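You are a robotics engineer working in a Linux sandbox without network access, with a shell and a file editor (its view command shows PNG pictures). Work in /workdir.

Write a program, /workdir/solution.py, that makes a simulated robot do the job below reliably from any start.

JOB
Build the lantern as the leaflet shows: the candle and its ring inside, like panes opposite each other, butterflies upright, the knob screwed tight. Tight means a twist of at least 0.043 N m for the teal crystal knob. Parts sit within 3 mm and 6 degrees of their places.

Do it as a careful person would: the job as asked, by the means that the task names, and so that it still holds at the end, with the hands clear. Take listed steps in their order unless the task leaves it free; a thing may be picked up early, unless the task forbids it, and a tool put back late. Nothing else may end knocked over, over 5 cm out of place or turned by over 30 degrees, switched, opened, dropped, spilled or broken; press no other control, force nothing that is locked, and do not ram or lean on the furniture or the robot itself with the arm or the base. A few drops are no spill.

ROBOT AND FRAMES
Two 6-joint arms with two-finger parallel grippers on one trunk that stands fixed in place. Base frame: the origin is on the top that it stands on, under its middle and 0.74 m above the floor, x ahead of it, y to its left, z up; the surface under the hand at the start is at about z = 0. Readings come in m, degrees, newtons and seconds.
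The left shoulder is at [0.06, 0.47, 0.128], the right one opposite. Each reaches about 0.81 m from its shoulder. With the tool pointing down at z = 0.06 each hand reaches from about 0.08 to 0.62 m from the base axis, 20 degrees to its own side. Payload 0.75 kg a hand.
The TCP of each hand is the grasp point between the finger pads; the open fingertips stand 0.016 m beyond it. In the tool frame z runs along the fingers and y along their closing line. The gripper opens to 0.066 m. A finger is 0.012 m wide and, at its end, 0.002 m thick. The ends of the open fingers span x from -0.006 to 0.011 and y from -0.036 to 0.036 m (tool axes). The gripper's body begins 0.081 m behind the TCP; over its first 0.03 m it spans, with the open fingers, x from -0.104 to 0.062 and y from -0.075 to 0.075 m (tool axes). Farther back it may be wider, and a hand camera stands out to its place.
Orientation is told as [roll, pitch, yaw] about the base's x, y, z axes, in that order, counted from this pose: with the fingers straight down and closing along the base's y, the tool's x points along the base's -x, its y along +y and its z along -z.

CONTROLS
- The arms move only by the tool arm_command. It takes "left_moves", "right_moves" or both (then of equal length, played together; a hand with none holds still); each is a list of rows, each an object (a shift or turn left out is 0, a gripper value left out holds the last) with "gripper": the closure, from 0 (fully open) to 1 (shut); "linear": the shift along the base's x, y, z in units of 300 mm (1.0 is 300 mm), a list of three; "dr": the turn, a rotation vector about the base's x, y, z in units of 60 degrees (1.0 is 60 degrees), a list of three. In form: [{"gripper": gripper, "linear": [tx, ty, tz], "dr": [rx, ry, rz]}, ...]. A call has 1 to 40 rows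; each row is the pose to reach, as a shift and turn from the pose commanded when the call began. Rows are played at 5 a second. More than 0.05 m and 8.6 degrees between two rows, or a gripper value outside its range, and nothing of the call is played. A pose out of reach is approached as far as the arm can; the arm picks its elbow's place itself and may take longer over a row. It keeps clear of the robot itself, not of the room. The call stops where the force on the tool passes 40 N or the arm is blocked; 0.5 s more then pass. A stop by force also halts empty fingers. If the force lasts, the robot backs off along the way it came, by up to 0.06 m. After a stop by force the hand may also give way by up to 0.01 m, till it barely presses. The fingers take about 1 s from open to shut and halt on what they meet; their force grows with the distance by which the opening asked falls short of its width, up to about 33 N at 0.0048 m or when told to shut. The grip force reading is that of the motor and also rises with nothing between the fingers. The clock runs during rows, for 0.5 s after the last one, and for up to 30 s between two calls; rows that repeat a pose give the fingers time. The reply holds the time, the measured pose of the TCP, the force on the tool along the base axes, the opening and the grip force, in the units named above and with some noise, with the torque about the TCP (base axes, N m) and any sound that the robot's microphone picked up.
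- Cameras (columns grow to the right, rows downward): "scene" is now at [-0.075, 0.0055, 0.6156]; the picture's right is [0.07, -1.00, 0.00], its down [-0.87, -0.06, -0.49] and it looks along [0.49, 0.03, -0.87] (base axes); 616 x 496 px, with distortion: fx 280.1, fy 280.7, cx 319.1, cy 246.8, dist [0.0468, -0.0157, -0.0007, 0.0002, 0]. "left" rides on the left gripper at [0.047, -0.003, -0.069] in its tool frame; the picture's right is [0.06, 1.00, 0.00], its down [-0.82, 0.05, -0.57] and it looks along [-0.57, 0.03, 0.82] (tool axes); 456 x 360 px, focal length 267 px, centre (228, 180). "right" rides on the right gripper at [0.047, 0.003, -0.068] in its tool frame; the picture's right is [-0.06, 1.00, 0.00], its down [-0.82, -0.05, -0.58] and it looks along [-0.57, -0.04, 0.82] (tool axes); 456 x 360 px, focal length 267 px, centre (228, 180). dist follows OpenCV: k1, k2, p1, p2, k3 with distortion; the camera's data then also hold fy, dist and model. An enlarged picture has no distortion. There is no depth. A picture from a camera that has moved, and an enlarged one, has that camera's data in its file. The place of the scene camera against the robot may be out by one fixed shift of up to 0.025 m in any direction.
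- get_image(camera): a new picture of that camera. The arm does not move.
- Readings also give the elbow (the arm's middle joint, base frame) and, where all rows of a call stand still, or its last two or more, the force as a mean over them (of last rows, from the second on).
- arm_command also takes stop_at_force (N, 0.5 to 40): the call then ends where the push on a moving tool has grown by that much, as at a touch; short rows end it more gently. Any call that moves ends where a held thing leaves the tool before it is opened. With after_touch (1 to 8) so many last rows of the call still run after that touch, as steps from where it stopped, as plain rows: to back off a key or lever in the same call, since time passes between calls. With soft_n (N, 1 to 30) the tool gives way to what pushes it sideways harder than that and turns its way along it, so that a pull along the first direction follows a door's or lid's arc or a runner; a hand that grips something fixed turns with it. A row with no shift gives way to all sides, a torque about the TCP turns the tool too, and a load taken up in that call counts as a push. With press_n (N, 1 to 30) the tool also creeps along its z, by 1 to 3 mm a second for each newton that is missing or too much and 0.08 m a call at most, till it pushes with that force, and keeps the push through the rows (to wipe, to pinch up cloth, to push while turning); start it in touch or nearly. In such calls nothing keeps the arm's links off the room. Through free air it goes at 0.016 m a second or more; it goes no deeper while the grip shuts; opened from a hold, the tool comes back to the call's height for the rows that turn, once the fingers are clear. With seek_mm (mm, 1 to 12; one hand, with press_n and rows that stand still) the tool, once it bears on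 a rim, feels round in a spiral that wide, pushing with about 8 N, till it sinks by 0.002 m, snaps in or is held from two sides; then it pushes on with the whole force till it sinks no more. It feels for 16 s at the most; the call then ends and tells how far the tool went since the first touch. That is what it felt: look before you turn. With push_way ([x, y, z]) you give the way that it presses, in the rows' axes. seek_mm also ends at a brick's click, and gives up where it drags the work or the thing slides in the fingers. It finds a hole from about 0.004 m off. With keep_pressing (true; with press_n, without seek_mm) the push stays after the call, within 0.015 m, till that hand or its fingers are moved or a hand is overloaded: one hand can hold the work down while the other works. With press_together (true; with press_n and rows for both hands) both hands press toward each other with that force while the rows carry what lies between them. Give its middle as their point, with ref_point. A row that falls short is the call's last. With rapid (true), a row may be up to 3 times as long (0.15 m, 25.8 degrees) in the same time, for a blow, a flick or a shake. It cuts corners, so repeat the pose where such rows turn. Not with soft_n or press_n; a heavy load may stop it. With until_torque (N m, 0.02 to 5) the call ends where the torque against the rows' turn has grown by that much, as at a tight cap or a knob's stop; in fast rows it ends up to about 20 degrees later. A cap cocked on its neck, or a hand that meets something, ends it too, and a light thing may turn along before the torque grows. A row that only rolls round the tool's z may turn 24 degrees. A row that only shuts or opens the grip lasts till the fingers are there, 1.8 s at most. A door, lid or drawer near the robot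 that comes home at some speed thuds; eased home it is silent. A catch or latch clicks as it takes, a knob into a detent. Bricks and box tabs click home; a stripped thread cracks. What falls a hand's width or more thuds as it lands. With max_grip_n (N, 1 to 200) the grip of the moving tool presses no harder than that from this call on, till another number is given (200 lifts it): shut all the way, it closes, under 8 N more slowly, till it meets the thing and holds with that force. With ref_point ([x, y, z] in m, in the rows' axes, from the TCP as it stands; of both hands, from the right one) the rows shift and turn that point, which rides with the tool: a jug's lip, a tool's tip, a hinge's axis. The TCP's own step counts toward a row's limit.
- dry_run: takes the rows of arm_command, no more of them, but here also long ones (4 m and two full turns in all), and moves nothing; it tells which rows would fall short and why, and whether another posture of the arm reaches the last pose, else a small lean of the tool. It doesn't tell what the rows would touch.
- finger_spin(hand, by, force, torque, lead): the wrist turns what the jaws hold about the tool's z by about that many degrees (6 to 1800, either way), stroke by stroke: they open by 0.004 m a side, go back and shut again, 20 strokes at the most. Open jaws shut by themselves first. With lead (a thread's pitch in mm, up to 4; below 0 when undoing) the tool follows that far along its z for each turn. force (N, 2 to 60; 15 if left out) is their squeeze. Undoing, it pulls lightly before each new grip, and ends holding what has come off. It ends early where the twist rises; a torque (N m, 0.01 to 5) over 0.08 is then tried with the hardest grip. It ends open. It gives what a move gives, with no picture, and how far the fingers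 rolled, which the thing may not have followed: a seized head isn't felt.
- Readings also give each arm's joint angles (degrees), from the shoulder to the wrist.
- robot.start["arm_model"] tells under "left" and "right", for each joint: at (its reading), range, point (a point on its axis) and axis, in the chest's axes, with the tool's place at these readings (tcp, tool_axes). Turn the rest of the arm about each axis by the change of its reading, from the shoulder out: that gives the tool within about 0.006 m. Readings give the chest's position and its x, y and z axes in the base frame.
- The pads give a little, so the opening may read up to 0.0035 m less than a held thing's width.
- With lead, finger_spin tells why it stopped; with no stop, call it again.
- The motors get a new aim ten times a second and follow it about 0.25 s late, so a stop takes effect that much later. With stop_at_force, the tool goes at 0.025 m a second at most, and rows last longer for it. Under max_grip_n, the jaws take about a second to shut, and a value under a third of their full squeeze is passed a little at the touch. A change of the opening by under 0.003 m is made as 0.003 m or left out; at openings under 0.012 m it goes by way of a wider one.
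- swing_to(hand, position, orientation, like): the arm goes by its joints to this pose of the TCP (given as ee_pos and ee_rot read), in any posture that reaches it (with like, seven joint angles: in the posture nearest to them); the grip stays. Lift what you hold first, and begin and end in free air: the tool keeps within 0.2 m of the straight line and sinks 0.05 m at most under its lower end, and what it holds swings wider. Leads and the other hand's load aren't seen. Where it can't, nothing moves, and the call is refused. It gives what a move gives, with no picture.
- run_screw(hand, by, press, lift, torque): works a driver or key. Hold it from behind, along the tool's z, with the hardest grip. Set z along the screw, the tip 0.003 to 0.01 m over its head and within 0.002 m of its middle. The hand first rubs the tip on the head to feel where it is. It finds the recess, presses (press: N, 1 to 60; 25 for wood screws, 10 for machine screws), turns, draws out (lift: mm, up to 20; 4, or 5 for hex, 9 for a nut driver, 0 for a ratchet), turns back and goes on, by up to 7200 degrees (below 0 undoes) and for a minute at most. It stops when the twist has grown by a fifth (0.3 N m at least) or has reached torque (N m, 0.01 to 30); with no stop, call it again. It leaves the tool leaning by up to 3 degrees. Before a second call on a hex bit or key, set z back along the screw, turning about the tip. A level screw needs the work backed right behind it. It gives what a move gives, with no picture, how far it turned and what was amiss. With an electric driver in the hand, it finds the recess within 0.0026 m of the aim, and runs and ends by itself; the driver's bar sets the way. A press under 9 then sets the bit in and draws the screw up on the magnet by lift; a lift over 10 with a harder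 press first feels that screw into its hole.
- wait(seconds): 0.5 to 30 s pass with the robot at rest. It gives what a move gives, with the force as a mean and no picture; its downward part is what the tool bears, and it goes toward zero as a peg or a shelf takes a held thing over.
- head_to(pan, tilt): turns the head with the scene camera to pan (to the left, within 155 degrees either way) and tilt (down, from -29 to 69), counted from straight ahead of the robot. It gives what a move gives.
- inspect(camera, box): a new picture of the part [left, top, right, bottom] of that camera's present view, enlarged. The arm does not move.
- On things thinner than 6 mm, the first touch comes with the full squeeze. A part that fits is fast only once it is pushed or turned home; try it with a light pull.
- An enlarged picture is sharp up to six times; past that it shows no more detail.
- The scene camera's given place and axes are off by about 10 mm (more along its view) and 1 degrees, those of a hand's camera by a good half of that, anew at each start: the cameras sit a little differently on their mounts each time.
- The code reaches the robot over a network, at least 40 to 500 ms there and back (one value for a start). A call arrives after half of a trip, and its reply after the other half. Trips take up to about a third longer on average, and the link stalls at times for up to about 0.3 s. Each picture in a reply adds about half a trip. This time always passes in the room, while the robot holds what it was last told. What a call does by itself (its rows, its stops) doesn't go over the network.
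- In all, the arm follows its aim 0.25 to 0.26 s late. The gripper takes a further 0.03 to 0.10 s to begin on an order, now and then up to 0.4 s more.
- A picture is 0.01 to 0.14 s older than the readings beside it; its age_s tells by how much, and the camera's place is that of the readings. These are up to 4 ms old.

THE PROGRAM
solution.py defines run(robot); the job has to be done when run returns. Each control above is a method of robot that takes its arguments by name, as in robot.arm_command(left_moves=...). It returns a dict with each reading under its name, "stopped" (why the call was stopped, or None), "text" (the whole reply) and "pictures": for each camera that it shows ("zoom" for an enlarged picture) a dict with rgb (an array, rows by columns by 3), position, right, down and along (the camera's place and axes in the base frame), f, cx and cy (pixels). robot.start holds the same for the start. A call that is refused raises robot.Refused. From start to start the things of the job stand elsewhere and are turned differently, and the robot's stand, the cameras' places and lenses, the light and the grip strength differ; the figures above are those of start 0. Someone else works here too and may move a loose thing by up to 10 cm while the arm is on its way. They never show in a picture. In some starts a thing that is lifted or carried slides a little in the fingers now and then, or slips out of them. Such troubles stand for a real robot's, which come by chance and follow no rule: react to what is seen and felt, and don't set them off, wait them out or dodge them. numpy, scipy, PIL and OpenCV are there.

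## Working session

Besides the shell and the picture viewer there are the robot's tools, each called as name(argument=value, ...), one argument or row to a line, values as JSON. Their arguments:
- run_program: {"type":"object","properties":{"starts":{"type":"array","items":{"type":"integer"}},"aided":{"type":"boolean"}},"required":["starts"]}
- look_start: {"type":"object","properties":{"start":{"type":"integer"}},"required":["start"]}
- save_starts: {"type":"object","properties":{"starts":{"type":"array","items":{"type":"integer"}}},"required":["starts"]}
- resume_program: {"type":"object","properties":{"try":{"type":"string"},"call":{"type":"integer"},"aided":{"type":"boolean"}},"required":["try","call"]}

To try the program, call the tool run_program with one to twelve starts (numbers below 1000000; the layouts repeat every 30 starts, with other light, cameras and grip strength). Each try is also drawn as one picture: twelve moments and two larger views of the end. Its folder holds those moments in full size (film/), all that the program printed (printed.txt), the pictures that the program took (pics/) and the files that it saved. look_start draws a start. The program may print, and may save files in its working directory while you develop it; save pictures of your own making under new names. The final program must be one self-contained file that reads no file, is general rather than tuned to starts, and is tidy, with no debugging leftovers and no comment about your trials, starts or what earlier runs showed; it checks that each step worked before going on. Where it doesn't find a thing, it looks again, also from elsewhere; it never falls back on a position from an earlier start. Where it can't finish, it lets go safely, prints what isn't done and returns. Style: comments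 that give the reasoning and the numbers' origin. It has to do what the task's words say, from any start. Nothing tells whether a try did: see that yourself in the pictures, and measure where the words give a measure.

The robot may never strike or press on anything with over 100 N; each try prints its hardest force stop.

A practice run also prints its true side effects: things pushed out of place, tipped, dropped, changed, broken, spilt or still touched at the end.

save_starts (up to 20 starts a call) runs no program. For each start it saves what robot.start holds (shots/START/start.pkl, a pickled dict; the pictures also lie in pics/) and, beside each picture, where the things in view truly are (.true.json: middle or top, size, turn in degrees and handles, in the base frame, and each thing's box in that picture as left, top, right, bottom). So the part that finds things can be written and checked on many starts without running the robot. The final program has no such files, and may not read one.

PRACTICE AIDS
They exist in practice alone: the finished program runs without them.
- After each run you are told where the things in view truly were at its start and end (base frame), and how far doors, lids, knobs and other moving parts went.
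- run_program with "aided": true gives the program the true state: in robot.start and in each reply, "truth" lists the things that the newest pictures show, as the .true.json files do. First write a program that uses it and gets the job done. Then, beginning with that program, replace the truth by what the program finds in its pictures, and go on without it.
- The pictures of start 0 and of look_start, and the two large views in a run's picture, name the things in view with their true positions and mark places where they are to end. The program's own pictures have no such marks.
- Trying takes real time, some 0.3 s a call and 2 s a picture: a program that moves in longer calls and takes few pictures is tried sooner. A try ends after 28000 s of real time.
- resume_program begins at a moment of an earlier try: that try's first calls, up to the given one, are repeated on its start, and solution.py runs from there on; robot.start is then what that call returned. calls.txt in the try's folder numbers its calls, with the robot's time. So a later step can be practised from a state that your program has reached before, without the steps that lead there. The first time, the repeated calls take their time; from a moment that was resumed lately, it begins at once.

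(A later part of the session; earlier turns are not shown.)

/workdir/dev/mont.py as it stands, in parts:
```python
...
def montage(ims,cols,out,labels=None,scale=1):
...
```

```bash
cd /workdir && ls runs/005_start1; head -42 runs/005_start1/printed.txt
```

```text
calls.txt
film
film.png
log.pkl
pics
printed.txt
solution.py
/workdir/runs/005_start1 2
1.6 [0. 0. 0.] [0.4 0.1 0. ] [0.8, 0.5, 0.0] [-1.4, 2.6, -0.9] [-0.23, -0.05, 0.01] [55.2, 37.2, 0.0, 35.0, -0.1, 108.8, 55.2]
2.5 [0. 0. 0.] [0.4 0.1 0. ] [0.8, 0.5, 0.0] [-1.4, 3.4, -2.8] [-0.21, -0.05, -0.05] [55.2, 37.2, 0.0, 35.0, -0.1, 108.8, 55.2]
4.3 [-50. -50.   0.] [1.8 3.8 3.4] [0.5, 0.1, 0.0] [-3.6, 7.5, -1.8] [-0.36, -0.21, -0.05] [62.5, 47.9, 0.0, 14.0, -0.1, 118.6, 62.3]
6.0 [-50. -50.   0.] [1.8 3.8 3.4] [0.5, 0.1, 0.0] [-2.3, 6.3, -1.6] [-0.27, -0.18, -0.04] [62.5, 47.9, 0.0, 14.0, -0.1, 118.6, 62.4]
9.7 [-50. -50.   0.] [1.8 3.8 3.4] [0.5, 0.1, 0.0] [-2.3, 6.8, -0.9] [-0.28, -0.22, 0.02] [62.5, 47.9, 0.0, 14.0, -0.1, 118.6, 62.4]
10.6 [-50. -50.   0.] [1.8 3.8 3.4] [0.5, 0.1, 0.0] [-2.1, 6.5, -1.4] [-0.27, -0.17, -0.02] [62.5, 47.9, 0.0, 14.0, -0.1, 118.6, 62.4]
11.5 [-50. -50.   0.] [1.8 3.8 3.4] [0.5, 0.1, 0.0] [-3.2, 6.8, -1.4] [-0.24, -0.2, 0.01] [62.5, 47.9, 0.0, 14.0, -0.1, 118.6, 62.4]
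12.3 [-48.5 -50.    0. ] [0.3 3.8 3.4] [0.5, 0.1, 0.0] [-2.7, 6.3, -0.5] [-0.23, -0.15, 0.01] [62.5, 47.9, 0.0, 14.0, -0.1, 118.6, 62.4]
13.2 [-47. -50.   0.] [-1.2  3.9  3.3] [0.5, 0.1, 0.0] [0.0, 0.7, 2.1] [0.26, 0.04, 0.02] [62.5, 47.8, 0.0, 14.2, -0.1, 118.5, 62.4]
14.1 [-45.5 -50.    0. ] [-2.7  3.8  3.3] [0.5, 0.1, 0.0] [-1.4, 2.6, 2.3] [0.23, 0.06, 0.03] [62.5, 47.8, 0.0, 14.1, -0.1, 118.5, 62.4]
15.0 [-44. -50.   0.] [-4.   3.8  2.6] [0.5, 0.1, 0.0] [1.6, -3.6, 3.8] [0.42, 0.16, 0.09] [62.5, 47.8, 0.0, 14.4, -0.1, 118.4, 62.4]
15.8 [-42.5 -50.    0. ] [-4.3  4.   3. ] [0.4, 0.1, 0.1] [-4.5, 7.8, -1.9] [-0.28, -0.19, 0.05] [62.4, 48.0, 0.0, 13.9, -0.1, 118.5, 62.3]
16.7 [-41. -50.   0.] [-5.4  3.9  3.2] [0.4, 0.0, 0.1] [-4.9, 7.2, -1.4] [-0.34, -0.24, 0.07] [62.3, 48.1, 0.0, 13.7, -0.1, 118.5, 62.3]
17.6 [-39.5 -50.    0. ] [-5.9  4.5  2.9] [0.4, 0.0, 0.1] [-1.1, 1.5, 1.4] [0.06, -0.06, 0.06] [62.2, 48.0, 0.0, 13.9, -0.1, 118.4, 62.1]
18.5 [-38. -50.   0.] [-6.   5.   2.8] [0.4, 0.0, 0.1] [-1.8, 2.8, 0.7] [-0.09, -0.1, 0.09] [62.0, 48.0, 0.0, 13.9, -0.1, 118.5, 62.0]
19.4 [-36.5 -50.    0. ] [-6.2  5.2 -2.8] [0.9, 0.3, 0.1] [3.3, -5.7, 3.6] [0.42, 0.14, 0.11] [61.9, 47.9, 0.0, 15.3, -0.1, 117.8, 61.9]
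20.2 [-35. -50.   0.] [-6.7  5.5 -1. ] [0.7, 0.2, 0.0] [-5.8, 7.6, -3.7] [-0.33, -0.28, 0.06] [61.8, 48.0, 0.0, 14.7, -0.1, 118.0, 61.7]
21.1 [-36.5 -50.    0. ] [-4.9  5.   1. ] [0.3, 0.0, 0.1] [-3.9, 6.9, -1.2] [-0.36, -0.26, 0.0] [61.8, 48.4, 0.0, 13.6, -0.1, 118.4, 61.7]
22.1 [-38. -50.   0.] [-3.8  5.4  1.5] [0.4, 0.0, 0.0] [-1.4, 5.4, 0.1] [-0.33, -0.24, 0.0] [61.8, 48.6, 0.0, 13.0, -0.1, 118.8, 61.7]
23.0 [-39.5 -50.    0. ] [-3.2  5.2  1.6] [0.4, 0.0, 0.0] [-0.4, 1.8, 0.2] [-0.26, -0.19, -0.04] [61.9, 48.5, 0.0, 13.2, -0.1, 118.7, 61.8]
23.9 [-41. -50.   0.] [-2.4  4.6  1.4] [0.4, 0.0, 0.0] [-1.0, 3.5, -0.2] [-0.36, -0.23, 0.01] [62.0, 48.5, 0.0, 13.2, -0.1, 118.7, 61.9]
24.8 [-42.5 -50.    0. ] [ -2.    3.1 -12.5] [2.0, 0.9, 0.1] [8.5, -13.9, 1.8] [0.4, 0.14, -0.01] [62.1, 48.2, 0.0, 16.7, -0.1, 117.2, 62.1]
25.7 [-44. -50.   0.] [ -2.    2.8 -14.1] [2.1, 1.0, 0.1] [6.4, -11.9, 0.6] [0.13, -0.01, -0.04] [62.3, 48.0, 0.0, 17.5, -0.1, 116.9, 62.3]
26.6 [-45.5 -50.    0. ] [ -1.5   2.6 -14. ] [2.1, 0.9, 0.1] [0.5, -1.1, -5.8] [-0.13, -0.13, -0.03] [62.5, 47.3, 0.0, 18.9, -0.1, 116.1, 62.4]
27.5 [-47. -50.   0.] [ -1.1   2.7 -14.6] [2.2, 0.9, 0.0] [12.3, -22.4, 6.5] [0.42, 0.11, 0.0] [62.6, 46.5, 0.0, 20.5, -0.1, 115.3, 62.5]
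28.5 [-48.5 -50.    0. ] [ -1.9   2.1 -14.8] [2.2, 0.9, 0.0] [12.9, -24.7, 7.5] [0.4, 0.14, -0.01] [62.8, 45.8, 0.0, 22.0, -0.1, 114.6, 62.7]
29.4 [-50. -50.   0.] [ -1.7   2.3 -14. ] [2.1, 0.9, 0.0] [14.0, -25.9, 9.6] [0.44, 0.12, -0.03] [62.9, 45.1, 0.0, 23.2, -0.1, 114.0, 62.8]
30.3 [-50.  -48.5   0. ] [ -2.2   1.7 -15. ] [2.2, 0.9, 0.0] [15.0, -28.1, 10.4] [0.43, 0.1, 0.01] [62.9, 44.2, 0.0, 25.1, -0.1, 113.1, 62.8]
31.4 [-50. -47.   0.] [ -2.7   1.3 -14.6] [2.1, 0.9, 0.0] [14.9, -29.2, 10.0] [0.4, 0.14, -0.01] [62.9, 43.2, 0.0, 26.8, -0.1, 112.3, 62.8]
32.2 [-50.  -45.5   0. ] [ -3.2   1.1 -14.6] [2.2, 0.9, 0.0] [15.0, -29.9, 11.8] [0.45, 0.11, 0.02] [62.9, 42.6, 0.0, 28.0, -0.1, 111.8, 62.8]
33.1 [-50. -44.   0.] [ -3.7   0.7 -14. ] [2.1, 0.9, 0.0] [14.4, -30.0, 11.4] [0.39, 0.12, 0.03] [62.9, 41.8, 0.0, 29.5, -0.1, 111.0, 62.8]
34.0 [-50.  -42.5   0. ] [ -4.6   2.  -13.9] [2.1, 0.9, 0.0] [15.0, -31.6, 11.6] [0.45, 0.12, 0.09] [62.8, 40.3, 0.0, 32.1, -0.1, 109.9, 62.8]
34.9 [-50. -41.   0.] [ -4.2   1.5 -14. ] [2.1, 0.9, 0.0] [14.8, -31.2, 11.5] [0.44, 0.1, 0.06] [62.8, 40.0, 0.0, 32.7, -0.1, 109.6, 62.7]
35.9 [-50.  -39.5   0. ] [ -4.7   0.8 -14. ] [2.1, 0.9, 0.0] [14.2, -29.7, 12.1] [0.41, 0.16, 0.05] [62.7, 39.4, 0.0, 33.8, -0.1, 109.1, 62.7]
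36.7 [-50. -38.   0.] [ -4.9   0.9 -14. ] [2.1, 0.9, 0.0] [15.4, -29.1, 12.3] [0.43, 0.11, 0.08] [62.7, 38.8, 0.0, 34.9, -0.1, 108.6, 62.6]
37.6 [-50.  -36.5   0. ] [ -4.6   0.1 -13.5] [2.1, 0.9, 0.0] [14.6, -30.3, 11.4] [0.44, 0.19, 0.04] [62.6, 38.6, 0.0, 35.2, -0.1, 108.5, 62.6]
38.5 [-50. -35.   0.] [ -4.3  -0.1 -13.6] [2.1, 0.9, 0.0] [14.6, -31.2, 11.5] [0.43, 0.12, 0.06] [62.5, 38.2, 0.0, 35.9, -0.1, 108.2, 62.5]
39.4 [-50.  -36.5   0. ] [ -4.    1.7 -13.2] [2.1, 0.9, 0.1] [7.2, -15.7, 3.3] [0.18, 0.02, 0.04] [62.5, 38.1, 0.0, 36.0, -0.1, 108.2, 62.4]
40.2 [-50. -38.   0.] [ -4.    3.2 -12.8] [2.0, 0.9, 0.1] [-4.0, 8.6, -9.4] [-0.25, -0.24, 0.05] [62.5, 38.1, 0.0, 35.9, -0.1, 108.2, 62.4]
41.1 [-50.  -39.5   0. ] [-3.5  4.1 -6.6] [1.3, 0.5, 0.1] [-9.5, 16.6, -12.8] [-0.38, -0.25, 0.03] [62.5, 38.1, 0.0, 34.7, -0.1, 108.7, 62.4]
42.0 [-50. -41.   0.] [-3.5  5.2  1.2] [0.6, 0.1, 0.0] [-8.3, 15.7, -8.2] [-0.17, -0.16, 0.02] [62.5, 38.1, 0.0, 33.1, -0.1, 109.4, 62.4]
```

```bash
cd /workdir && cat > /tmp/k.py <<'E'
import pickle,numpy as np
from scipy.spatial.transform import Rotation as Ro
np.set_printoptions(precision=4,suppress=True,linewidth=150)
for s in [0,1,5,9]:
  d=pickle.load(open(f'shots/{s}/start.pkl','rb'))
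  for h in ['left','right']:
    m=d['arm_model'][h]
    P=np.array(m['point']+[m['tcp']]);A=np.array(m['axis']+m['tool_axes'])
    for j in range(7):
        if j==2: continue
        R=Ro.from_rotvec(-A[j]/np.linalg.norm(A[j])*np.radians(m['at'][j])).as_matrix()
        P[j+1:]=(P[j+1:]-P[j])@R.T+P[j];A[j+1:]=A[j+1:]@R.T
    print(s,h,d[h+'_ee_pos'],d[h+'_ee_rot'],np.array(m['tcp'])+[0,0,.128]);print(P[3:].ravel())
    if s==0: print(A)
    p=d['pictures'][h]
    Rt=Ro.from_euler('xyz',d[h+'_ee_rot'],degrees=True).as_matrix()@np.diag([-1,1,-1])
    print('   cam',Rt.T@(p['position']-d[h+'_ee_pos']),Rt.T@p['right'],Rt.T@p['down'],Rt.T@p['along'])
for s in range(40):
  d=pickle.load(open(f'shots/{s}/start.pkl','rb'));print(s,d['left_ee_pos'],d['left_ee_rot'],d['right_ee_pos'],d['right_ee_rot'],d['pictures']['right']['f'])
E
python3 /tmp/k.py
```

```text
0 left [0.3471, 0.0709, 0.2242] [0.7, 0.5, -0.1] [0.3473 0.0706 0.2242]
[0.1196 0.47   0.3    0.1196 0.47   0.5001 0.1196 0.47   0.6    0.1196 0.47   0.7047 0.1196 0.47   0.7997]
[[ 0.      0.     -1.    ]
 [ 0.      1.      0.    ]
 [ 0.      0.      0.    ]
 [ 0.      1.      0.    ]
 [-0.      0.     -1.    ]
 [ 0.0001  1.      0.0001]
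 [-0.0001  0.0001 -1.    ]
 [ 1.     -0.0009  0.0007]
 [ 0.0009  1.      0.    ]
 [-0.0007 -0.      1.    ]]
   cam [ 0.0476 -0.0029 -0.0674] [ 0.0592  0.9983 -0.0015] [-0.8162  0.0475 -0.5756] [-0.5746  0.0352  0.8177]
0 right [0.3656, -0.2036, 0.2252] [-0.3, 0.6, 0.2] [ 0.3655 -0.2036  0.2253]
[ 0.1196 -0.47    0.3     0.1195 -0.4701  0.4999  0.1195 -0.4701  0.6     0.1196 -0.47    0.7047  0.1194 -0.4699  0.7997]
[[ 0.      0.      1.    ]
 [ 0.      1.      0.    ]
 [ 0.      0.      0.    ]
 [ 0.      1.      0.    ]
 [-0.0001  0.      1.    ]
 [ 0.      1.     -0.    ]
 [-0.0002  0.0001  1.    ]
 [ 1.      0.0007  0.001 ]
 [-0.0008  1.     -0.0001]
 [-0.001   0.0001  1.    ]]
   cam [ 0.0479  0.0025 -0.0691] [-0.0613  0.9982 -0.0011] [-0.8159 -0.0507 -0.576 ] [-0.575  -0.0345  0.8175]
1 left [0.3513, 0.0503, 0.2232] [0.8, 0.5, 0.0] [0.3514 0.0503 0.2232]
[0.1195 0.47   0.3    0.1195 0.47   0.5    0.1195 0.4701 0.6001 0.1195 0.47   0.7048 0.1194 0.4701 0.7998]
   cam [ 0.0477 -0.0024 -0.0677] [0.0594 0.9982 0.0007] [-0.8164  0.0489 -0.5753] [-0.5745  0.0336  0.8179]
1 right [0.4151, -0.3712, 0.263] [-0.4, 0.6, 0.0] [ 0.4149 -0.3716  0.263 ]
[ 0.1196 -0.47    0.3001  0.1196 -0.47    0.5     0.1197 -0.47    0.6001  0.1198 -0.47    0.7048  0.1197 -0.47    0.7998]
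   cam [ 0.0478  0.0022 -0.0691] [-0.0598  0.9982 -0.0004] [-0.8164 -0.0491 -0.5753] [-0.5743 -0.0342  0.818 ]
5 left [0.353, 0.0334, 0.2225] [0.9, 0.6, -0.1] [0.3532 0.0335 0.2224]
[0.1195 0.47   0.3    0.1195 0.47   0.5    0.1195 0.47   0.6    0.1195 0.4699 0.7047 0.1193 0.47   0.7998]
   cam [ 0.0475 -0.0025 -0.0675] [ 0.0609  0.9982 -0.0023] [-0.8165  0.0485 -0.5753] [-0.5741  0.0369  0.8179]
5 right [0.3373, -0.2903, 0.2952] [-0.4, 0.5, 0.1] [ 0.3374 -0.2904  0.2953]
[ 0.1195 -0.47    0.3     0.1195 -0.47    0.5     0.1196 -0.47    0.6001  0.1196 -0.47    0.7048  0.1196 -0.47    0.7998]
   cam [ 0.0478  0.0023 -0.0692] [-0.0595  0.9983 -0.0024] [-0.8168 -0.0501 -0.5746] [-0.5737 -0.0322  0.8185]
9 left [0.3482, 0.0666, 0.224] [0.7, 0.5, 0.0] [0.3482 0.0667 0.2239]
[0.1195 0.47   0.3    0.1195 0.47   0.5001 0.1195 0.47   0.6001 0.1196 0.47   0.7049 0.1195 0.4699 0.7999]
   cam [ 0.0477 -0.0023 -0.0676] [0.0581 0.9984 0.0018] [-0.8171  0.0486 -0.5744] [-0.5736  0.0319  0.8186]
9 right [0.3032, -0.1828, 0.2803] [-0.6, 0.6, 0.0] [ 0.3032 -0.1828  0.2802]
[ 0.1195 -0.47    0.3001  0.1196 -0.4699  0.5001  0.1196 -0.47    0.6001  0.1195 -0.47    0.7049  0.1195 -0.4701  0.7999]
   cam [ 0.0478  0.0026 -0.0693] [-0.0615  0.9981  0.001 ] [-0.817  -0.0498 -0.5745] [-0.5733 -0.0361  0.8186]
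0 [0.3471, 0.0709, 0.2242] [0.7, 0.5, -0.1] [0.3656, -0.2036, 0.2252] [-0.3, 0.6, 0.2] 266.8
1 [0.3513, 0.0503, 0.2232] [0.8, 0.5, 0.0] [0.4151, -0.3712, 0.263] [-0.4, 0.6, 0.0] 266.8
2 [0.3483, 0.0644, 0.2234] [0.8, 0.5, 0.0] [0.3448, -0.2848, 0.2258] [-0.4, 0.7, 0.1] 266.8
3 [0.3477, 0.0697, 0.2239] [0.7, 0.5, -0.1] [0.3232, -0.2659, 0.2473] [-0.5, 0.4, 0.1] 266.8
4 [0.2862, 0.0466, 0.2726] [0.7, 0.5, -0.1] [0.3238, -0.2642, 0.2507] [-0.3, 0.5, 0.0] 266.8
5 [0.353, 0.0334, 0.2225] [0.9, 0.6, -0.1] [0.3373, -0.2903, 0.2952] [-0.4, 0.5, 0.1] 266.8
6 [0.3404, 0.0996, 0.2239] [0.7, 0.5, 0.0] [0.3624, -0.2091, 0.2259] [-0.3, 0.5, 0.1] 266.8
7 [0.3478, 0.0666, 0.224] [0.8, 0.5, 0.0] [0.3584, -0.2161, 0.2261] [-0.4, 0.4, 0.1] 266.8
8 [0.3456, 0.0803, 0.224] [0.7, 0.4, 0.0] [0.2856, -0.2111, 0.2878] [-0.6, 0.3, 0.0] 266.8
9 [0.3482, 0.0666, 0.224] [0.7, 0.5, 0.0] [0.3032, -0.1828, 0.2803] [-0.6, 0.6, 0.0] 266.8
10 [0.2779, 0.0847, 0.2819] [0.6, 0.3, 0.0] [0.3351, -0.2509, 0.2665] [-0.5, 0.6, 0.1] 266.8
11 [0.343, 0.0902, 0.2558] [0.8, 0.5, 0.1] [0.3029, -0.1847, 0.3019] [-0.4, 0.4, 0.2] 266.8
12 [0.2803, 0.0763, 0.2776] [0.8, 0.4, 0.1] [0.3489, -0.28, 0.2798] [-0.3, 0.5, 0.2] 266.8
13 [0.3495, 0.0603, 0.2235] [0.8, 0.5, 0.0] [0.4203, -0.376, 0.2262] [-0.3, 0.5, 0.0] 266.8
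14 [0.289, 0.0256, 0.2245] [0.8, 0.4, -0.1] [0.3531, -0.2245, 0.2259] [-0.5, 0.5, 0.1] 266.8
15 [0.2893, 0.0221, 0.2236] [0.8, 0.4, -0.1] [0.3444, -0.2378, 0.2252] [-0.5, 0.6, 0.0] 266.8
16 [0.3355, 0.1143, 0.2245] [0.6, 0.6, 0.0] [0.3339, -0.2521, 0.2261] [-0.4, 0.4, 0.1] 266.8
17 [0.345, 0.0833, 0.2527] [0.7, 0.5, 0.0] [0.2907, -0.2022, 0.3141] [-0.1, 0.5, 0.2] 266.8
18 [0.29, 0.0102, 0.224] [0.8, 0.4, 0.0] [0.33, -0.2568, 0.272] [-0.5, 0.5, 0.2] 266.8
19 [0.3488, 0.0651, 0.2238] [0.6, 0.5, -0.1] [0.3401, -0.2435, 0.2265] [-0.3, 0.5, 0.1] 266.8
20 [0.3435, 0.0884, 0.2243] [0.7, 0.5, -0.1] [0.2955, -0.1959, 0.2979] [-0.6, 0.4, 0.0] 266.8
21 [0.2884, 0.0358, 0.2645] [0.8, 0.4, 0.0] [0.3796, -0.2738, 0.2251] [-0.5, 0.6, 0.2] 266.8
22 [0.3455, 0.0782, 0.2228] [0.7, 0.5, 0.0] [0.3269, -0.2615, 0.2878] [-0.5, 0.5, 0.1] 266.8
23 [0.3489, 0.0627, 0.2243] [0.7, 0.5, 0.0] [0.3455, -0.2357, 0.2254] [-0.5, 0.6, 0.0] 266.8
24 [0.3501, 0.0584, 0.2238] [0.7, 0.5, -0.1] [0.3044, -0.2881, 0.2904] [-0.5, 0.4, 0.1] 266.8
25 [0.3524, 0.0413, 0.2243] [0.7, 0.4, 0.0] [0.3371, -0.2478, 0.2264] [-0.4, 0.3, 0.1] 266.8
26 [0.2896, 0.0183, 0.2239] [0.8, 0.4, -0.1] [0.3264, -0.262, 0.226] [-0.5, 0.5, 0.1] 266.8
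27 [0.3529, 0.0342, 0.2236] [0.8, 0.5, -0.1] [0.3651, -0.3202, 0.226] [-0.3, 0.5, 0.2] 266.8
28 [0.3513, 0.0505, 0.2238] [0.8, 0.5, 0.0] [0.328, -0.3064, 0.2954] [-0.4, 0.5, 0.1] 266.8
29 [0.3409, 0.0982, 0.2248] [0.6, 0.4, 0.0] [0.3393, -0.2457, 0.271] [-0.5, 0.4, 0.0] 266.8
30 [0.3507, 0.0531, 0.2241] [0.7, 0.5, 0.0] [0.3073, -0.1762, 0.2692] [-0.5, 0.4, 0.0] 266.8
31 [0.3517, 0.0472, 0.2231] [0.8, 0.5, 0.0] [0.4087, -0.3233, 0.2477] [-0.4, 0.7, 0.0] 266.8
32 [0.2894, 0.0254, 0.2238] [0.9, 0.4, 0.0] [0.3249, -0.263, 0.2866] [-0.4, 0.5, 0.3] 266.8
33 [0.3451, 0.0814, 0.2238] [0.7, 0.4, 0.0] [0.2955, -0.1959, 0.2925] [-0.6, 0.4, 0.1] 266.8
34 [0.3474, 0.0697, 0.2242] [0.6, 0.6, -0.1] [0.3478, -0.2322, 0.2553] [-0.4, 0.5, 0.1] 266.8
35 [0.289, 0.0306, 0.2588] [0.8, 0.4, 0.0] [0.3012, -0.1866, 0.2891] [-0.6, 0.4, 0.0] 266.8
36 [0.3411, 0.0966, 0.2237] [0.7, 0.5, -0.1] [0.3658, -0.203, 0.2258] [-0.5, 0.5, 0.1] 266.8
37 [0.3496, 0.0576, 0.2443] [0.8, 0.5, -0.1] [0.3468, -0.3046, 0.2776] [-0.3, 0.5, 0.1] 266.8
38 [0.2838, 0.0619, 0.274] [0.7, 0.3, 0.0] [0.3223, -0.2676, 0.2774] [-0.5, 0.4, 0.0] 266.8
39 [0.3438, 0.0877, 0.2244] [0.6, 0.5, 0.0] [0.2845, -0.2108, 0.285] [-0.5, 0.6, 0.1] 266.8
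```

```bash
cd /workdir && mkdir -p exp && cat > dev/lib0.py <<'E'
import numpy as np, cv2, pickle, time
from scipy.spatial.transform import Rotation as Rot
np.set_printoptions(precision=4,suppress=True,linewidth=170)
D=np.pi/180
SH={'left':np.array([0.06,0.47,0.128]),'right':np.array([0.06,-0.47,0.128])}
SIGN={'left':np.array([-1,1,1,-1,1,-1.]),'right':np.ones(6)}
LO=np.array([-175,-104,2,-175,-105,-175])*D; HI=np.array([175,70,178,175,126,175])*D
LU=np.hypot(0.05955,0.3); AU=np.arctan2(0.05955,0.3); LF=0.3; LT=0.1998
DOWN=np.diag([-1.,1,-1])
def rx(a): c,s=np.cos(a),np.sin(a); return np.array([[1,0,0],[0,c,-s],[0,s,c]])
def ry(a): c,s=np.cos(a),np.sin(a); return np.array([[c,0,s],[0,1,0],[-s,0,c]])
def rz(a): c,s=np.cos(a),np.sin(a); return np.array([[c,-s,0],[s,c,0],[0,0,1]])
def rexp(v): return cv2.Rodrigues(np.asarray(v,float).reshape(3,1))[0]
def rlog(R): return Rot.from_matrix(R).as_rotvec()
def pose(p=(0,0,0),R=np.eye(3)):
    T=np.eye(4); T[:3,:3]=R; T[:3,3]=p; return T
def inv(T): return pose(-T[:3,:3].T@T[:3,3],T[:3,:3].T)
def fk(h,q,jac=False):
    R0=rz(q[0]); R1=R0@ry(q[1]); e=SH[h]+R1@[0.05955,0,0.3]; R2=R1@ry(q[2]); w=e+R2[:,2]*LF
    R3=R2@rz(q[3]); R4=R3@ry(q[4]); R=R4@rz(q[5]); p=w+R[:,2]*LT
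    if not jac: return pose(p,R)
    ax=np.array([R0[:,2],R0[:,1],R0[:,1],R2[:,2],R3[:,1],R[:,2]]); pt=np.array([SH[h],SH[h],e,w,w,w])
    return np.vstack([np.cross(ax,p-pt).T,ax.T])
def wrap(a): return (a+np.pi)%(2*np.pi)-np.pi
def ik(h,T,near=None):
    w=T[:3,3]-T[:3,2]*LT-SH[h]; q0=np.arctan2(w[1],w[0]); r=np.hypot(w[0],w[1]); d=np.hypot(r,w[2])
    c=(d*d-LU*LU-LF*LF)/(2*LU*LF)
    if abs(c)>1: return None
    b=np.arccos(c); q1=np.arctan2(r,w[2])-np.arctan2(LF*np.sin(b),LU+LF*np.cos(b))-AU; q2=b+AU
    M=(rz(q0)@ry(q1+q2)).T@T[:3,:3]
    s=[np.array([q0,q1,q2,np.arctan2(k*M[1,2],k*M[0,2]),k*np.arccos(np.clip(M[2,2],-1,1)),np.arctan2(k*M[2,1],-k*M[2,0])]) for k in (1,-1)]
    if near is None: return s[0]
    return min(s,key=lambda q:np.abs(q-near).sum())
def read_pose(r,h): return pose(r[h+'_ee_pos'],Rot.from_euler('xyz',r[h+'_ee_rot'],degrees=True).as_matrix()@DOWN)
def read_q(r,h): return np.array(r[h+'_joint angles'])[[0,1,3,4,5,6]]*SIGN[h]*D
def tool(yaw,tilt=0): return rz(yaw*D)@ry(-tilt*D)@DOWN
CAM={'left':pose([0.0476,-0.0025,-0.0675],np.array([[0.0597,0.9982,0],[-0.8165,0.0488,-0.5753],[-0.5742,0.0343,0.818]]).T),
     'right':pose([0.0478,0.0024,-0.0692],np.array([[-0.0600,0.9982,0],[-0.8165,-0.0491,-0.5753],[-0.5742,-0.0345,0.818]]).T)}
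class Bot:
    def __init__(s,robot):
        s.r=robot; s.last=robot.start; s.cmd={}; s.log=[]
        if 'left_ee_pos' not in s.last: s.last=robot.wait(seconds=0.5)
        for h in SH: s.cmd[h]=read_pose(s.last,h)
    def got(s,r):
        s.last=r; s.log.append(({h:s.cmd[h].copy() for h in SH},{k:v for k,v in r.items() if k!='pictures'}))
        if r['stopped']: print('STOP',r['stopped'])
        return r
    def swing(s,h,T,**k):
        r=s.r.swing_to(hand=h,position=[float(x) for x in T[:3,3]],orientation=[float(x) for x in Rot.from_matrix(T[:3,:3]@DOWN).as_euler('xyz',degrees=True)],**k)
        s.cmd[h]=T.copy(); return s.got(r)
    def rows(s,h,Ts,grip=None,**k):
        for i in range(0,len(Ts),40):
            C=s.cmd[h]; rows=[]
            for T in Ts[i:i+40]:
                row={'linear':[float(x) for x in (T[:3,3]-C[:3,3])/0.3],'dr':[float(x) for x in rlog(T[:3,:3]@C[:3,:3].T)/(60*D)]}
                if grip is not None: row['gripper']=grip
                rows.append(row)
            r=s.r.arm_command(**{h+'_moves':rows},**k); s.cmd[h]=Ts[i:i+40][-1].copy()
            if r['stopped']: s.cmd[h]=read_pose(r,h)
            s.got(r)
            if r['stopped']: break
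        return r
    def line(s,h,T,step=0.03,ang=7,hold=0,**k):
        C=s.cmd[h]; v=rlog(T[:3,:3]@C[:3,:3].T); d=T[:3,3]-C[:3,3]
        n=int(max(np.linalg.norm(d)/step,np.linalg.norm(v)/D/ang))+1
        return s.rows(h,[pose(C[:3,3]+d*t,rexp(v*t)@C[:3,:3]) for t in np.arange(1,n+1)/n]+[T]*hold,**k)
    def jmove(s,h,q,hold=0,**k):
        q0=ik(h,s.cmd[h],read_q(s.last,h)); n=1
        while True:
            Ts=[fk(h,q0+(q-q0)*t) for t in np.arange(0,n+1)/n]
            if all(np.linalg.norm(a[:3,3]-b[:3,3])<0.035 and np.linalg.norm(rlog(a[:3,:3]@b[:3,:3].T))<8*D for a,b in zip(Ts,Ts[1:])): break
            n+=1
        Ts=Ts[1:]+[Ts[-1]]*hold
        for i in range(0,len(Ts),20): r=s.rows(h,Ts[i:i+20],**k)
        return r
    def pic(s,c):
        r=s.r.get_image(camera=c); s.truth=r.get('truth'); return r['pictures'][c]
    def zoom(s,c,box):
        r=s.r.inspect(camera=c,box=[float(x) for x in box]); s.truth=r.get('truth'); return r['pictures']['zoom']
    def zoom_at(s,c,P,z):
        if c=='scene':
            p=s.r.start['pictures']['scene'] if 'scene' in s.r.start['pictures'] else getattr(s,'sc',None) or s.pic('scene'); s.sc=p
            T=campose(p); f,cx,cy=p['f'],p['cx'],p['cy']; W,H=616,496
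        else: T=read_pose(s.last,c)@CAM[c]; f,cx,cy=266.8,228,180; W,H=456,360
        x=(inv(T)@np.r_[P,1]); u=cx+f*x[0]/x[2]; v=cy+f*x[1]/x[2]; w=W/z/2;hh=H/z/2
        u=np.clip(u,w,W-w); v=np.clip(v,hh,H-hh)
        return s.zoom(c,[u-w,v-hh,u+w,v+hh])
def campose(p):
    U,_,V=np.linalg.svd(np.array([p['right'],p['down'],p['along']]).T); return pose(p['position'],U@V)
E
cat > exp/e1.py <<'E'
def run(robot):
    b=Bot(robot)
    b.line('left',pose([0.25,0.3,0.25],DOWN))
    h='right'
    T=pose([0.26,-0.09,0.16],tool(45))
    r=b.swing(h,T); print(r['text'])
    q=ik(h,T); print(q/D)
    b.pic(h)
    for j,amp in enumerate([1.5,2.5,3.5,3,3,3]):
        for a in np.r_[np.linspace(0,1,8)[1:],np.linspace(1,-1,15)[1:],np.linspace(-1,0,8)[1:]]:
            qq=q.copy(); qq[j]+=a*amp*D
            r=b.rows(h,[fk(h,qq)])
            qr=ik(h,read_pose(r,h)); tau=fk(h,qr,True).T@np.r_[r[h+'_contact_force'],r[h+'_moment']]
            print(j,'%5.2f'%(a*amp),np.round((qr-q)/D,2),np.round((read_q(r,h)-q)/D,2),np.round(tau,2))
    pickle.dump(b.log,open('log.pkl','wb'))
E
cat > mk.sh <<'E'
#!/bin/bash
cd /workdir; cat "$@" > solution.py
E
chmod +x mk.sh; ./mk.sh dev/lib0.py exp/e1.py
```

```text
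(no output)
```

run_program(
  starts=[1],
)

```text
start 1: the program ran to its end; ended at 155 s after 171 calls; force stops 0; side effects: none; picture: runs/006_start1/film.png
truly, at the start (base frame, m): lantern base middle [0.247, -0.047, 0.021], turned -43.0 degrees; cream votive candle middle [0.096, 0.1, 0.045], turned -79.0 degrees; gold candle ring middle [0.102, -0.108, 0.014], turned 4.0 degrees; lantern post middle [0.201, 0.09, 0.082], turned -90.0 degrees; butterfly pane middle [0.199, -0.19, 0.066], turned -90.0 degrees; lantern post middle [0.249, 0.09, 0.082], turned -90.0 degrees; teal pane middle [0.295, -0.19, 0.066], turned -90.0 degrees; lantern post middle [0.297, 0.09, 0.082], turned -90.0 degrees; butterfly pane middle [0.247, -0.19, 0.066], turned -90.0 degrees; lantern post middle [0.345, 0.09, 0.082], turned -90.0 degrees; teal pane middle [0.343, -0.19, 0.066], turned -90.0 degrees; lantern roof middle [0.247, 0.281, 0.033], turned -23.0 degrees; teal crystal knob middle [0.223, -0.278, 0.022], turned -45.0 degrees; leaflet middle [0.49, -0.035, 0.133], turned -90.0 degrees; post rack middle [0.273, 0.09, 0.019], turned -90.0 degrees; green project board middle [0.223, -0.035, 0.004], turned -90.0 degrees
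truly, at the end (base frame, m): lantern base middle [0.247, -0.047, 0.021], turned -43.0 degrees; cream votive candle middle [0.096, 0.1, 0.045], turned -79.0 degrees; gold candle ring middle [0.102, -0.108, 0.014], turned 4.0 degrees; lantern post middle [0.201, 0.09, 0.082], turned -90.0 degrees; butterfly pane middle [0.199, -0.19, 0.066], turned -90.0 degrees; lantern post middle [0.249, 0.09, 0.082], turned -90.0 degrees; teal pane middle [0.295, -0.19, 0.066], turned -90.0 degrees; lantern post middle [0.297, 0.09, 0.082], turned -90.0 degrees; butterfly pane middle [0.247, -0.19, 0.066], turned -90.0 degrees; lantern post middle [0.345, 0.09, 0.082], turned -90.0 degrees; teal pane middle [0.343, -0.19, 0.066], turned -90.0 degrees; lantern roof middle [0.247, 0.281, 0.033], turned -23.0 degrees; teal crystal knob middle [0.223, -0.278, 0.022], turned -45.0 degrees; green project board middle [0.223, -0.035, 0.004], turned -90.0 degrees; pane rack middle [0.273, -0.19, 0.02], turned -90.0 degrees; post rack middle [0.273, 0.09, 0.019], turned -90.0 degrees
38  0.    0.09  2.76] [-0.1  -0.4  -0.2   0.03  0.18  0.08]
5  2.14 [-0.04  0.53  0.4  -0.07  0.05  2.57] [-0.04  0.53  0.38  0.    0.09  2.56] [-0.16  0.05  0.87 -0.01  0.69  0.05]
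5  1.71 [-0.03  0.53  0.4  -0.08  0.05  1.88] [-0.04  0.53  0.38  0.    0.09  1.76] [-0.18 -0.95 -0.32 -0.05  0.53  0.04]
5  1.29 [-0.03  0.53  0.4  -0.09  0.05  1.58] [-0.04  0.53  0.38  0.    0.09  1.46] [-0.27  0.48  2.17 -0.07  1.39  0.07]
5  0.86 [-0.07  0.5   0.43 -0.    0.01  1.03] [-0.04  0.53  0.38  0.    0.09  0.96] [ 0.25 -0.56  0.62  0.19  0.98  0.04]
5  0.43 [-0.07  0.5   0.43 -0.01  0.01  0.63] [-0.04  0.53  0.38  0.    0.09  0.56] [-0.2  -0.1   1.14 -0.07  1.17  0.05]
5  0.00 [-0.06  0.5   0.43 -0.02  0.01  0.24] [-0.04  0.53  0.38  0.    0.09  0.26] [ 0.23 -0.87 -1.43  0.15 -0.31  0.05]
5 -0.43 [-0.06  0.53  0.4  -0.02  0.02 -0.26] [-0.04  0.53  0.38  0.    0.09 -0.34] [-0.16 -0.86 -1.18 -0.03 -0.1   0.05]
5 -0.86 [-0.06  0.53  0.4  -0.03  0.02 -0.66] [-0.04  0.53  0.38  0.    0.09 -0.64] [-0.27 -0.03  0.64 -0.1   0.75  0.04]
5 -1.29 [-0.06  0.53  0.4  -0.04  0.02 -0.96] [-0.04  0.53  0.38  0.    0.09 -1.04] [ 0.03 -0.42  0.75  0.04  1.02  0.09]
5 -1.71 [-0.06  0.53  0.4  -0.04  0.02 -1.25] [-0.04  0.53  0.38  0.    0.09 -1.34] [-0.53 -0.61 -0.48 -0.2   0.27  0.06]
5 -2.14 [-0.05  0.53  0.4  -0.05  0.02 -1.95] [-0.04  0.53  0.38  0.    0.09 -2.04] [-0.42 -0.19  0.26 -0.17  0.6   0.05]
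5 -2.57 [-0.05  0.53  0.4  -0.06  0.02 -2.24] [-0.04  0.53  0.38  0.    0.09 -2.34] [-0.05 -0.56  0.47  0.    0.9   0.04]
5 -3.00 [-0.05  0.53  0.4  -0.06  0.02 -2.54] [-0.04  0.53  0.38  0.    0.09 -2.54] [-0.23 -0.63 -0.22 -0.06  0.47  0.02]
5 -2.57 [-0.05  0.53  0.4  -0.06  0.02 -2.64] [-0.04  0.53  0.38  0.    0.09 -2.74] [-0.72 -0.47 -0.24 -0.34  0.36 -0.03]
5 -2.14 [-0.05  0.53  0.4  -0.06  0.02 -2.44] [-0.04  0.53  0.38  0.   -0.01 -2.54] [-0.01 -0.68 -1.18 -0.01 -0.2  -0.04]
5 -1.71 [-0.05  0.57  0.33 -0.05  0.04 -2.04] [-0.04  0.53  0.38  0.   -0.01 -2.14] [ 0.02 -1.58 -2.13 -0.   -0.47 -0.04]
5 -1.29 [-0.03  0.52  0.4  -0.07 -0.08 -1.63] [-0.04  0.53  0.38  0.   -0.01 -1.74] [-0.21 -0.88 -1.93 -0.06 -0.69 -0.01]
5 -0.86 [-0.04  0.55  0.36 -0.07 -0.06 -1.33] [-0.04  0.53  0.38  0.   -0.11 -1.44] [-0.1  -1.18 -1.97 -0.02 -0.68 -0.01]
5 -0.43 [-0.04  0.51  0.42 -0.15 -0.05 -0.52] [-0.04  0.53  0.38 -0.1  -0.01 -0.64] [ 0.07 -0.92 -0.49  0.01  0.36 -0.05]
5  0.00 [-0.04  0.51  0.42 -0.15 -0.05 -0.12] [-0.04  0.53  0.38 -0.1  -0.01 -0.14] [ 0.2  -1.02 -0.42  0.08  0.5  -0.05]
```

View /workdir/view/m1.png

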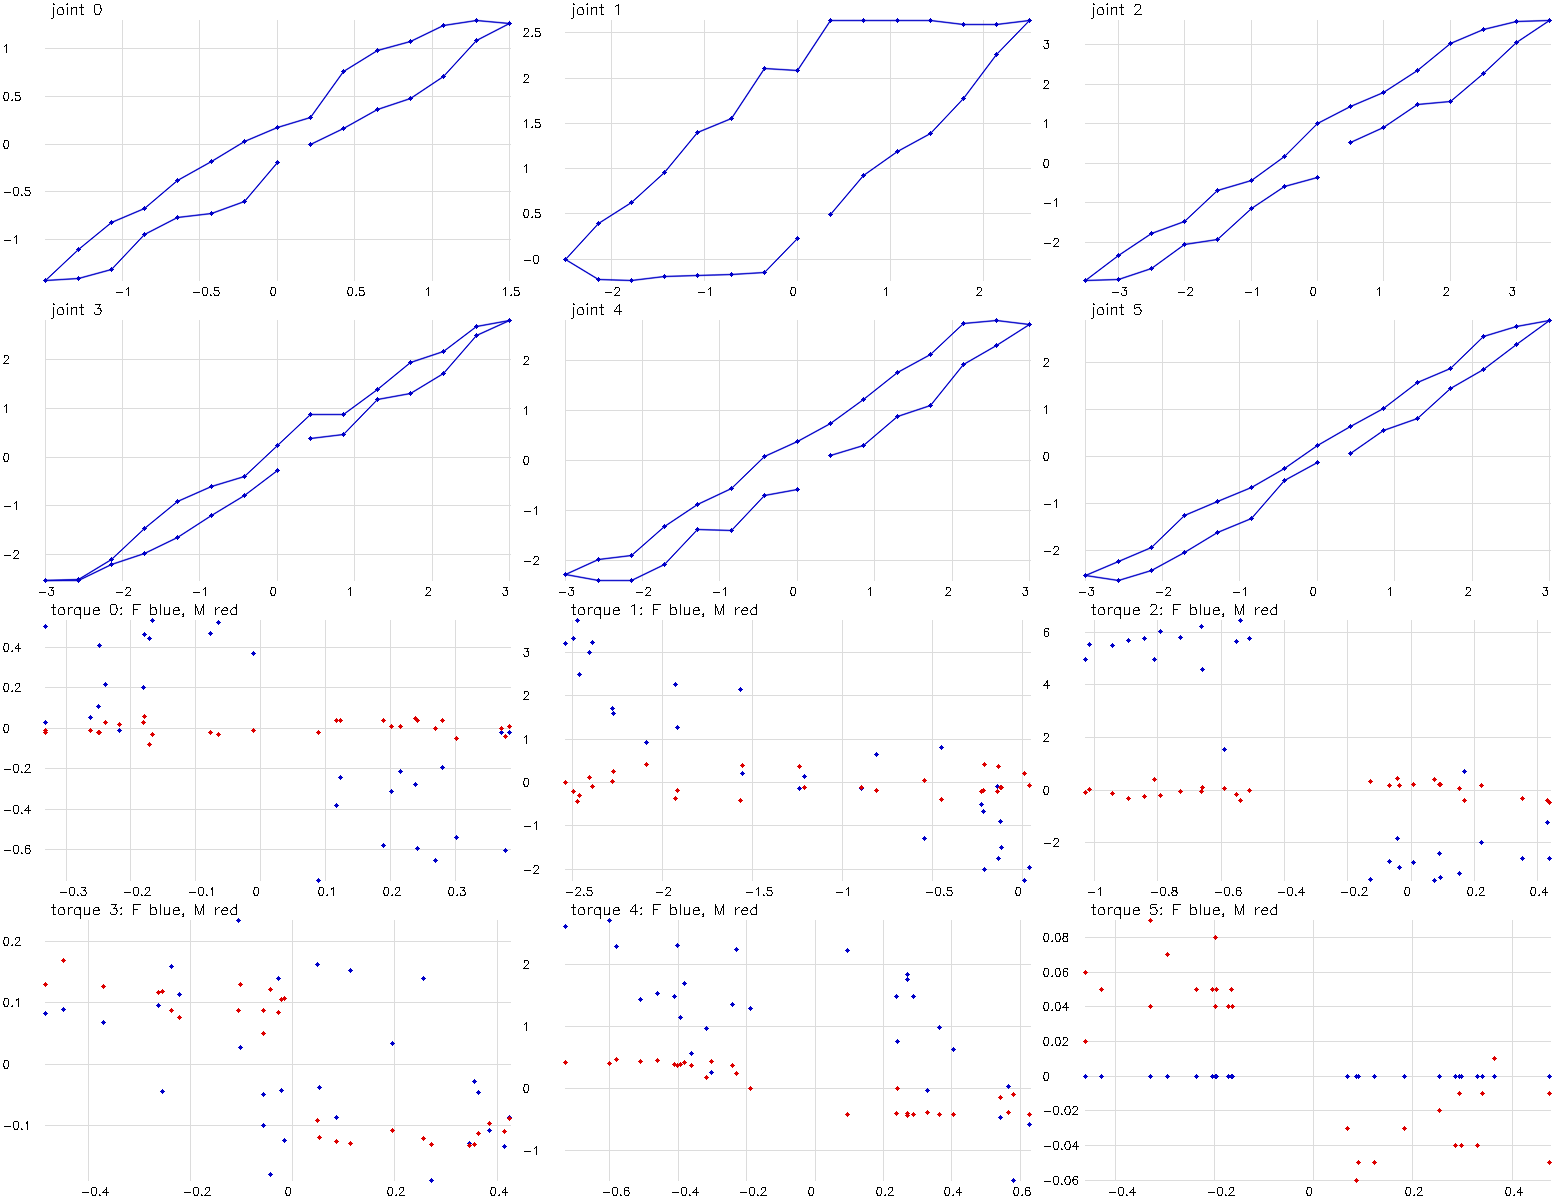

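```bash
cd /workdir && cat > /tmp/a.py <<'E'
import sys; sys.path.insert(0,'dev')
from lib0 import *; from plot import *; from mont import *
L=pickle.load(open('runs/006_start1/log.pkl','rb')); h='right'
q=ik(h,L[1][0][h]); L=L[2:]
c=np.array([ik(h,a[h])-q for a,r in L])/D; m=np.array([ik(h,read_pose(r,h))-q for a,r in L])/D
F=np.array([r[h+'_contact_force'] for a,r in L]);M=np.array([r[h+'_moment'] for a,r in L]); J=fk(h,q,True)
n=np.arange(len(L));ims=[]
for j in range(6):
    ims.append(plot([(n,m[:,j]-c[:,j])],f'read-cmd {j}',W=800,H=200))
    ims.append(plot([(n,F@J[:3,j]),(n,M@J[3:,j])],f'tau {j}',W=800,H=200))
montage(ims,2,'view/m1.png')
E
python3 /tmp/a.py
```

```text
(no output)
```

View /workdir/view/m1.png

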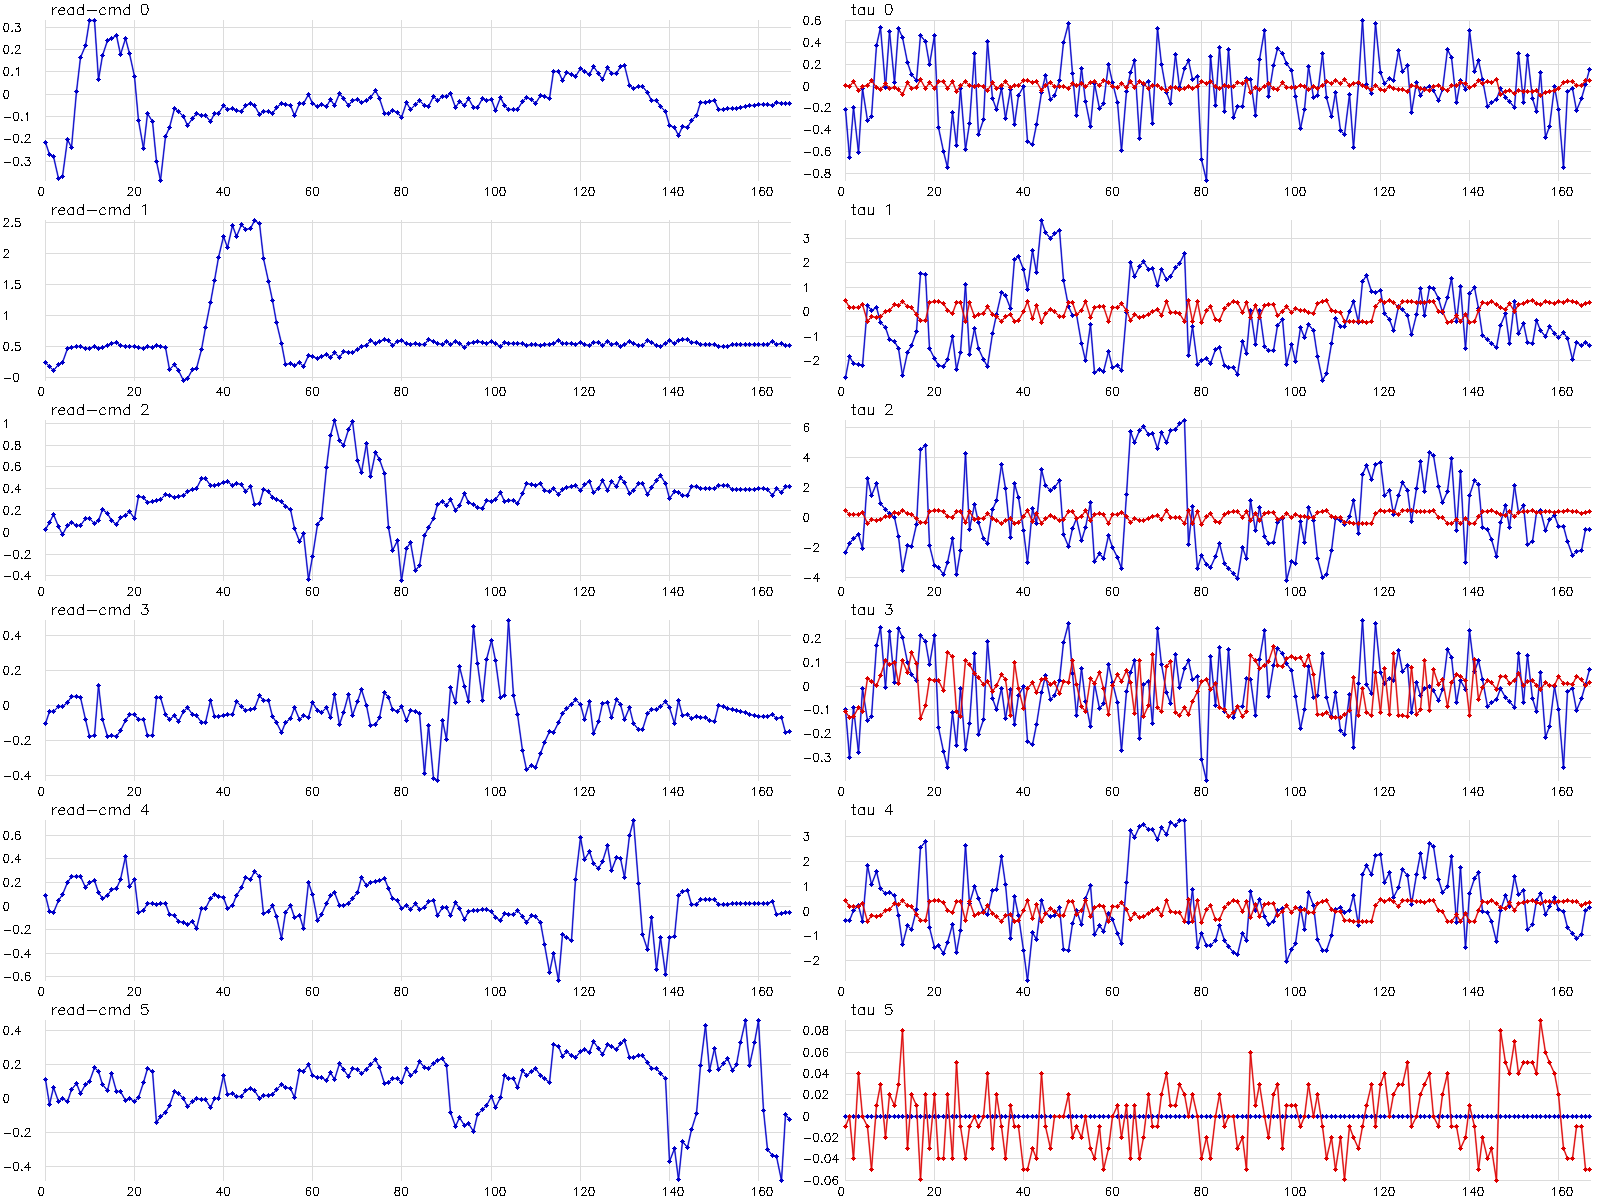

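```bash
cd /workdir && cat > exp/e2.py <<'E'
def run(robot):
    b=Bot(robot)
    b.line('left',pose([0.25,0.3,0.25],DOWN))
    h='right'
    T=pose([0.26,-0.09,0.16],tool(45))
    r=b.swing(h,T)
    q=ik(h,T)
    for j in range(6):
        for a in range(24):
            q[j]+=0.05*D
            b.rows(h,[fk(h,q)])
    T=fk(h,q)
    for j in range(3):
        for a in range(24):
            T=T.copy(); T[j,3]-=0.0003
            b.rows(h,[T])
    # out and back with fine offsets
    q=ik(h,T)
    for a in range(24):
        q+=0.03*D
        b.rows(h,[fk(h,q-np.array([1,0,1,1,1.5,1])*D)]*2+[fk(h,q)])
    pickle.dump(b.log,open('log.pkl','wb'))
E
./mk.sh dev/lib0.py exp/e2.py
```

```text
(no output)
```

run_program(
  starts=[2],
)

```text
start 2: the program ran to its end; ended at 251 s after 242 calls; force stops 0; side effects: none; picture: runs/007_start2/film.png
truly, at the start (base frame, m): lantern base middle [0.245, -0.033, 0.021], turned 150.0 degrees; cream votive candle middle [0.077, 0.131, 0.045], turned -152.0 degrees; gold candle ring middle [0.108, -0.21, 0.014], turned 157.0 degrees; lantern post middle [0.201, 0.09, 0.082], turned -90.0 degrees; butterfly pane middle [0.199, -0.19, 0.066], turned -90.0 degrees; lantern post middle [0.249, 0.09, 0.082], turned -90.0 degrees; teal pane middle [0.295, -0.19, 0.066], turned -90.0 degrees; lantern post middle [0.297, 0.09, 0.082], turned -90.0 degrees; butterfly pane middle [0.247, -0.19, 0.066], turned -90.0 degrees; lantern post middle [0.345, 0.09, 0.082], turned -90.0 degrees; teal pane middle [0.343, -0.19, 0.066], turned -90.0 degrees; lantern roof middle [0.211, 0.247, 0.033], turned 102.0 degrees; teal crystal knob middle [0.265, -0.287, 0.022], turned -62.0 degrees; leaflet middle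 [0.49, -0.035, 0.133], turned -90.0 degrees; post rack middle [0.273, 0.09, 0.019], turned -90.0 degrees; pane rack middle [0.273, -0.19, 0.02], turned -90.0 degrees
truly, at the end (base frame, m): lantern base middle [0.245, -0.033, 0.021], turned 150.0 degrees; cream votive candle middle [0.077, 0.131, 0.045], turned -152.0 degrees; gold candle ring middle [0.108, -0.21, 0.014], turned 157.0 degrees; lantern post middle [0.201, 0.09, 0.082], turned -90.0 degrees; butterfly pane middle [0.199, -0.19, 0.066], turned -90.0 degrees; lantern post middle [0.249, 0.09, 0.082], turned -90.0 degrees; teal pane middle [0.295, -0.19, 0.066], turned -90.0 degrees; lantern post middle [0.297, 0.09, 0.082], turned -90.0 degrees; butterfly pane middle [0.247, -0.19, 0.066], turned -90.0 degrees; lantern post middle [0.345, 0.09, 0.082], turned -90.0 degrees; teal pane middle [0.343, -0.19, 0.066], turned -90.0 degrees; lantern roof middle [0.211, 0.247, 0.033], turned 102.0 degrees; teal crystal knob middle [0.265, -0.287, 0.022], turned -62.0 degrees; pane rack middle [0.273, -0.19, 0.02], turned -90.0 degrees; green project board middle [0.223, -0.035, 0.004], turned -90.0 degrees; post rack middle [0.273, 0.09, 0.019], turned -90.0 degrees
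```

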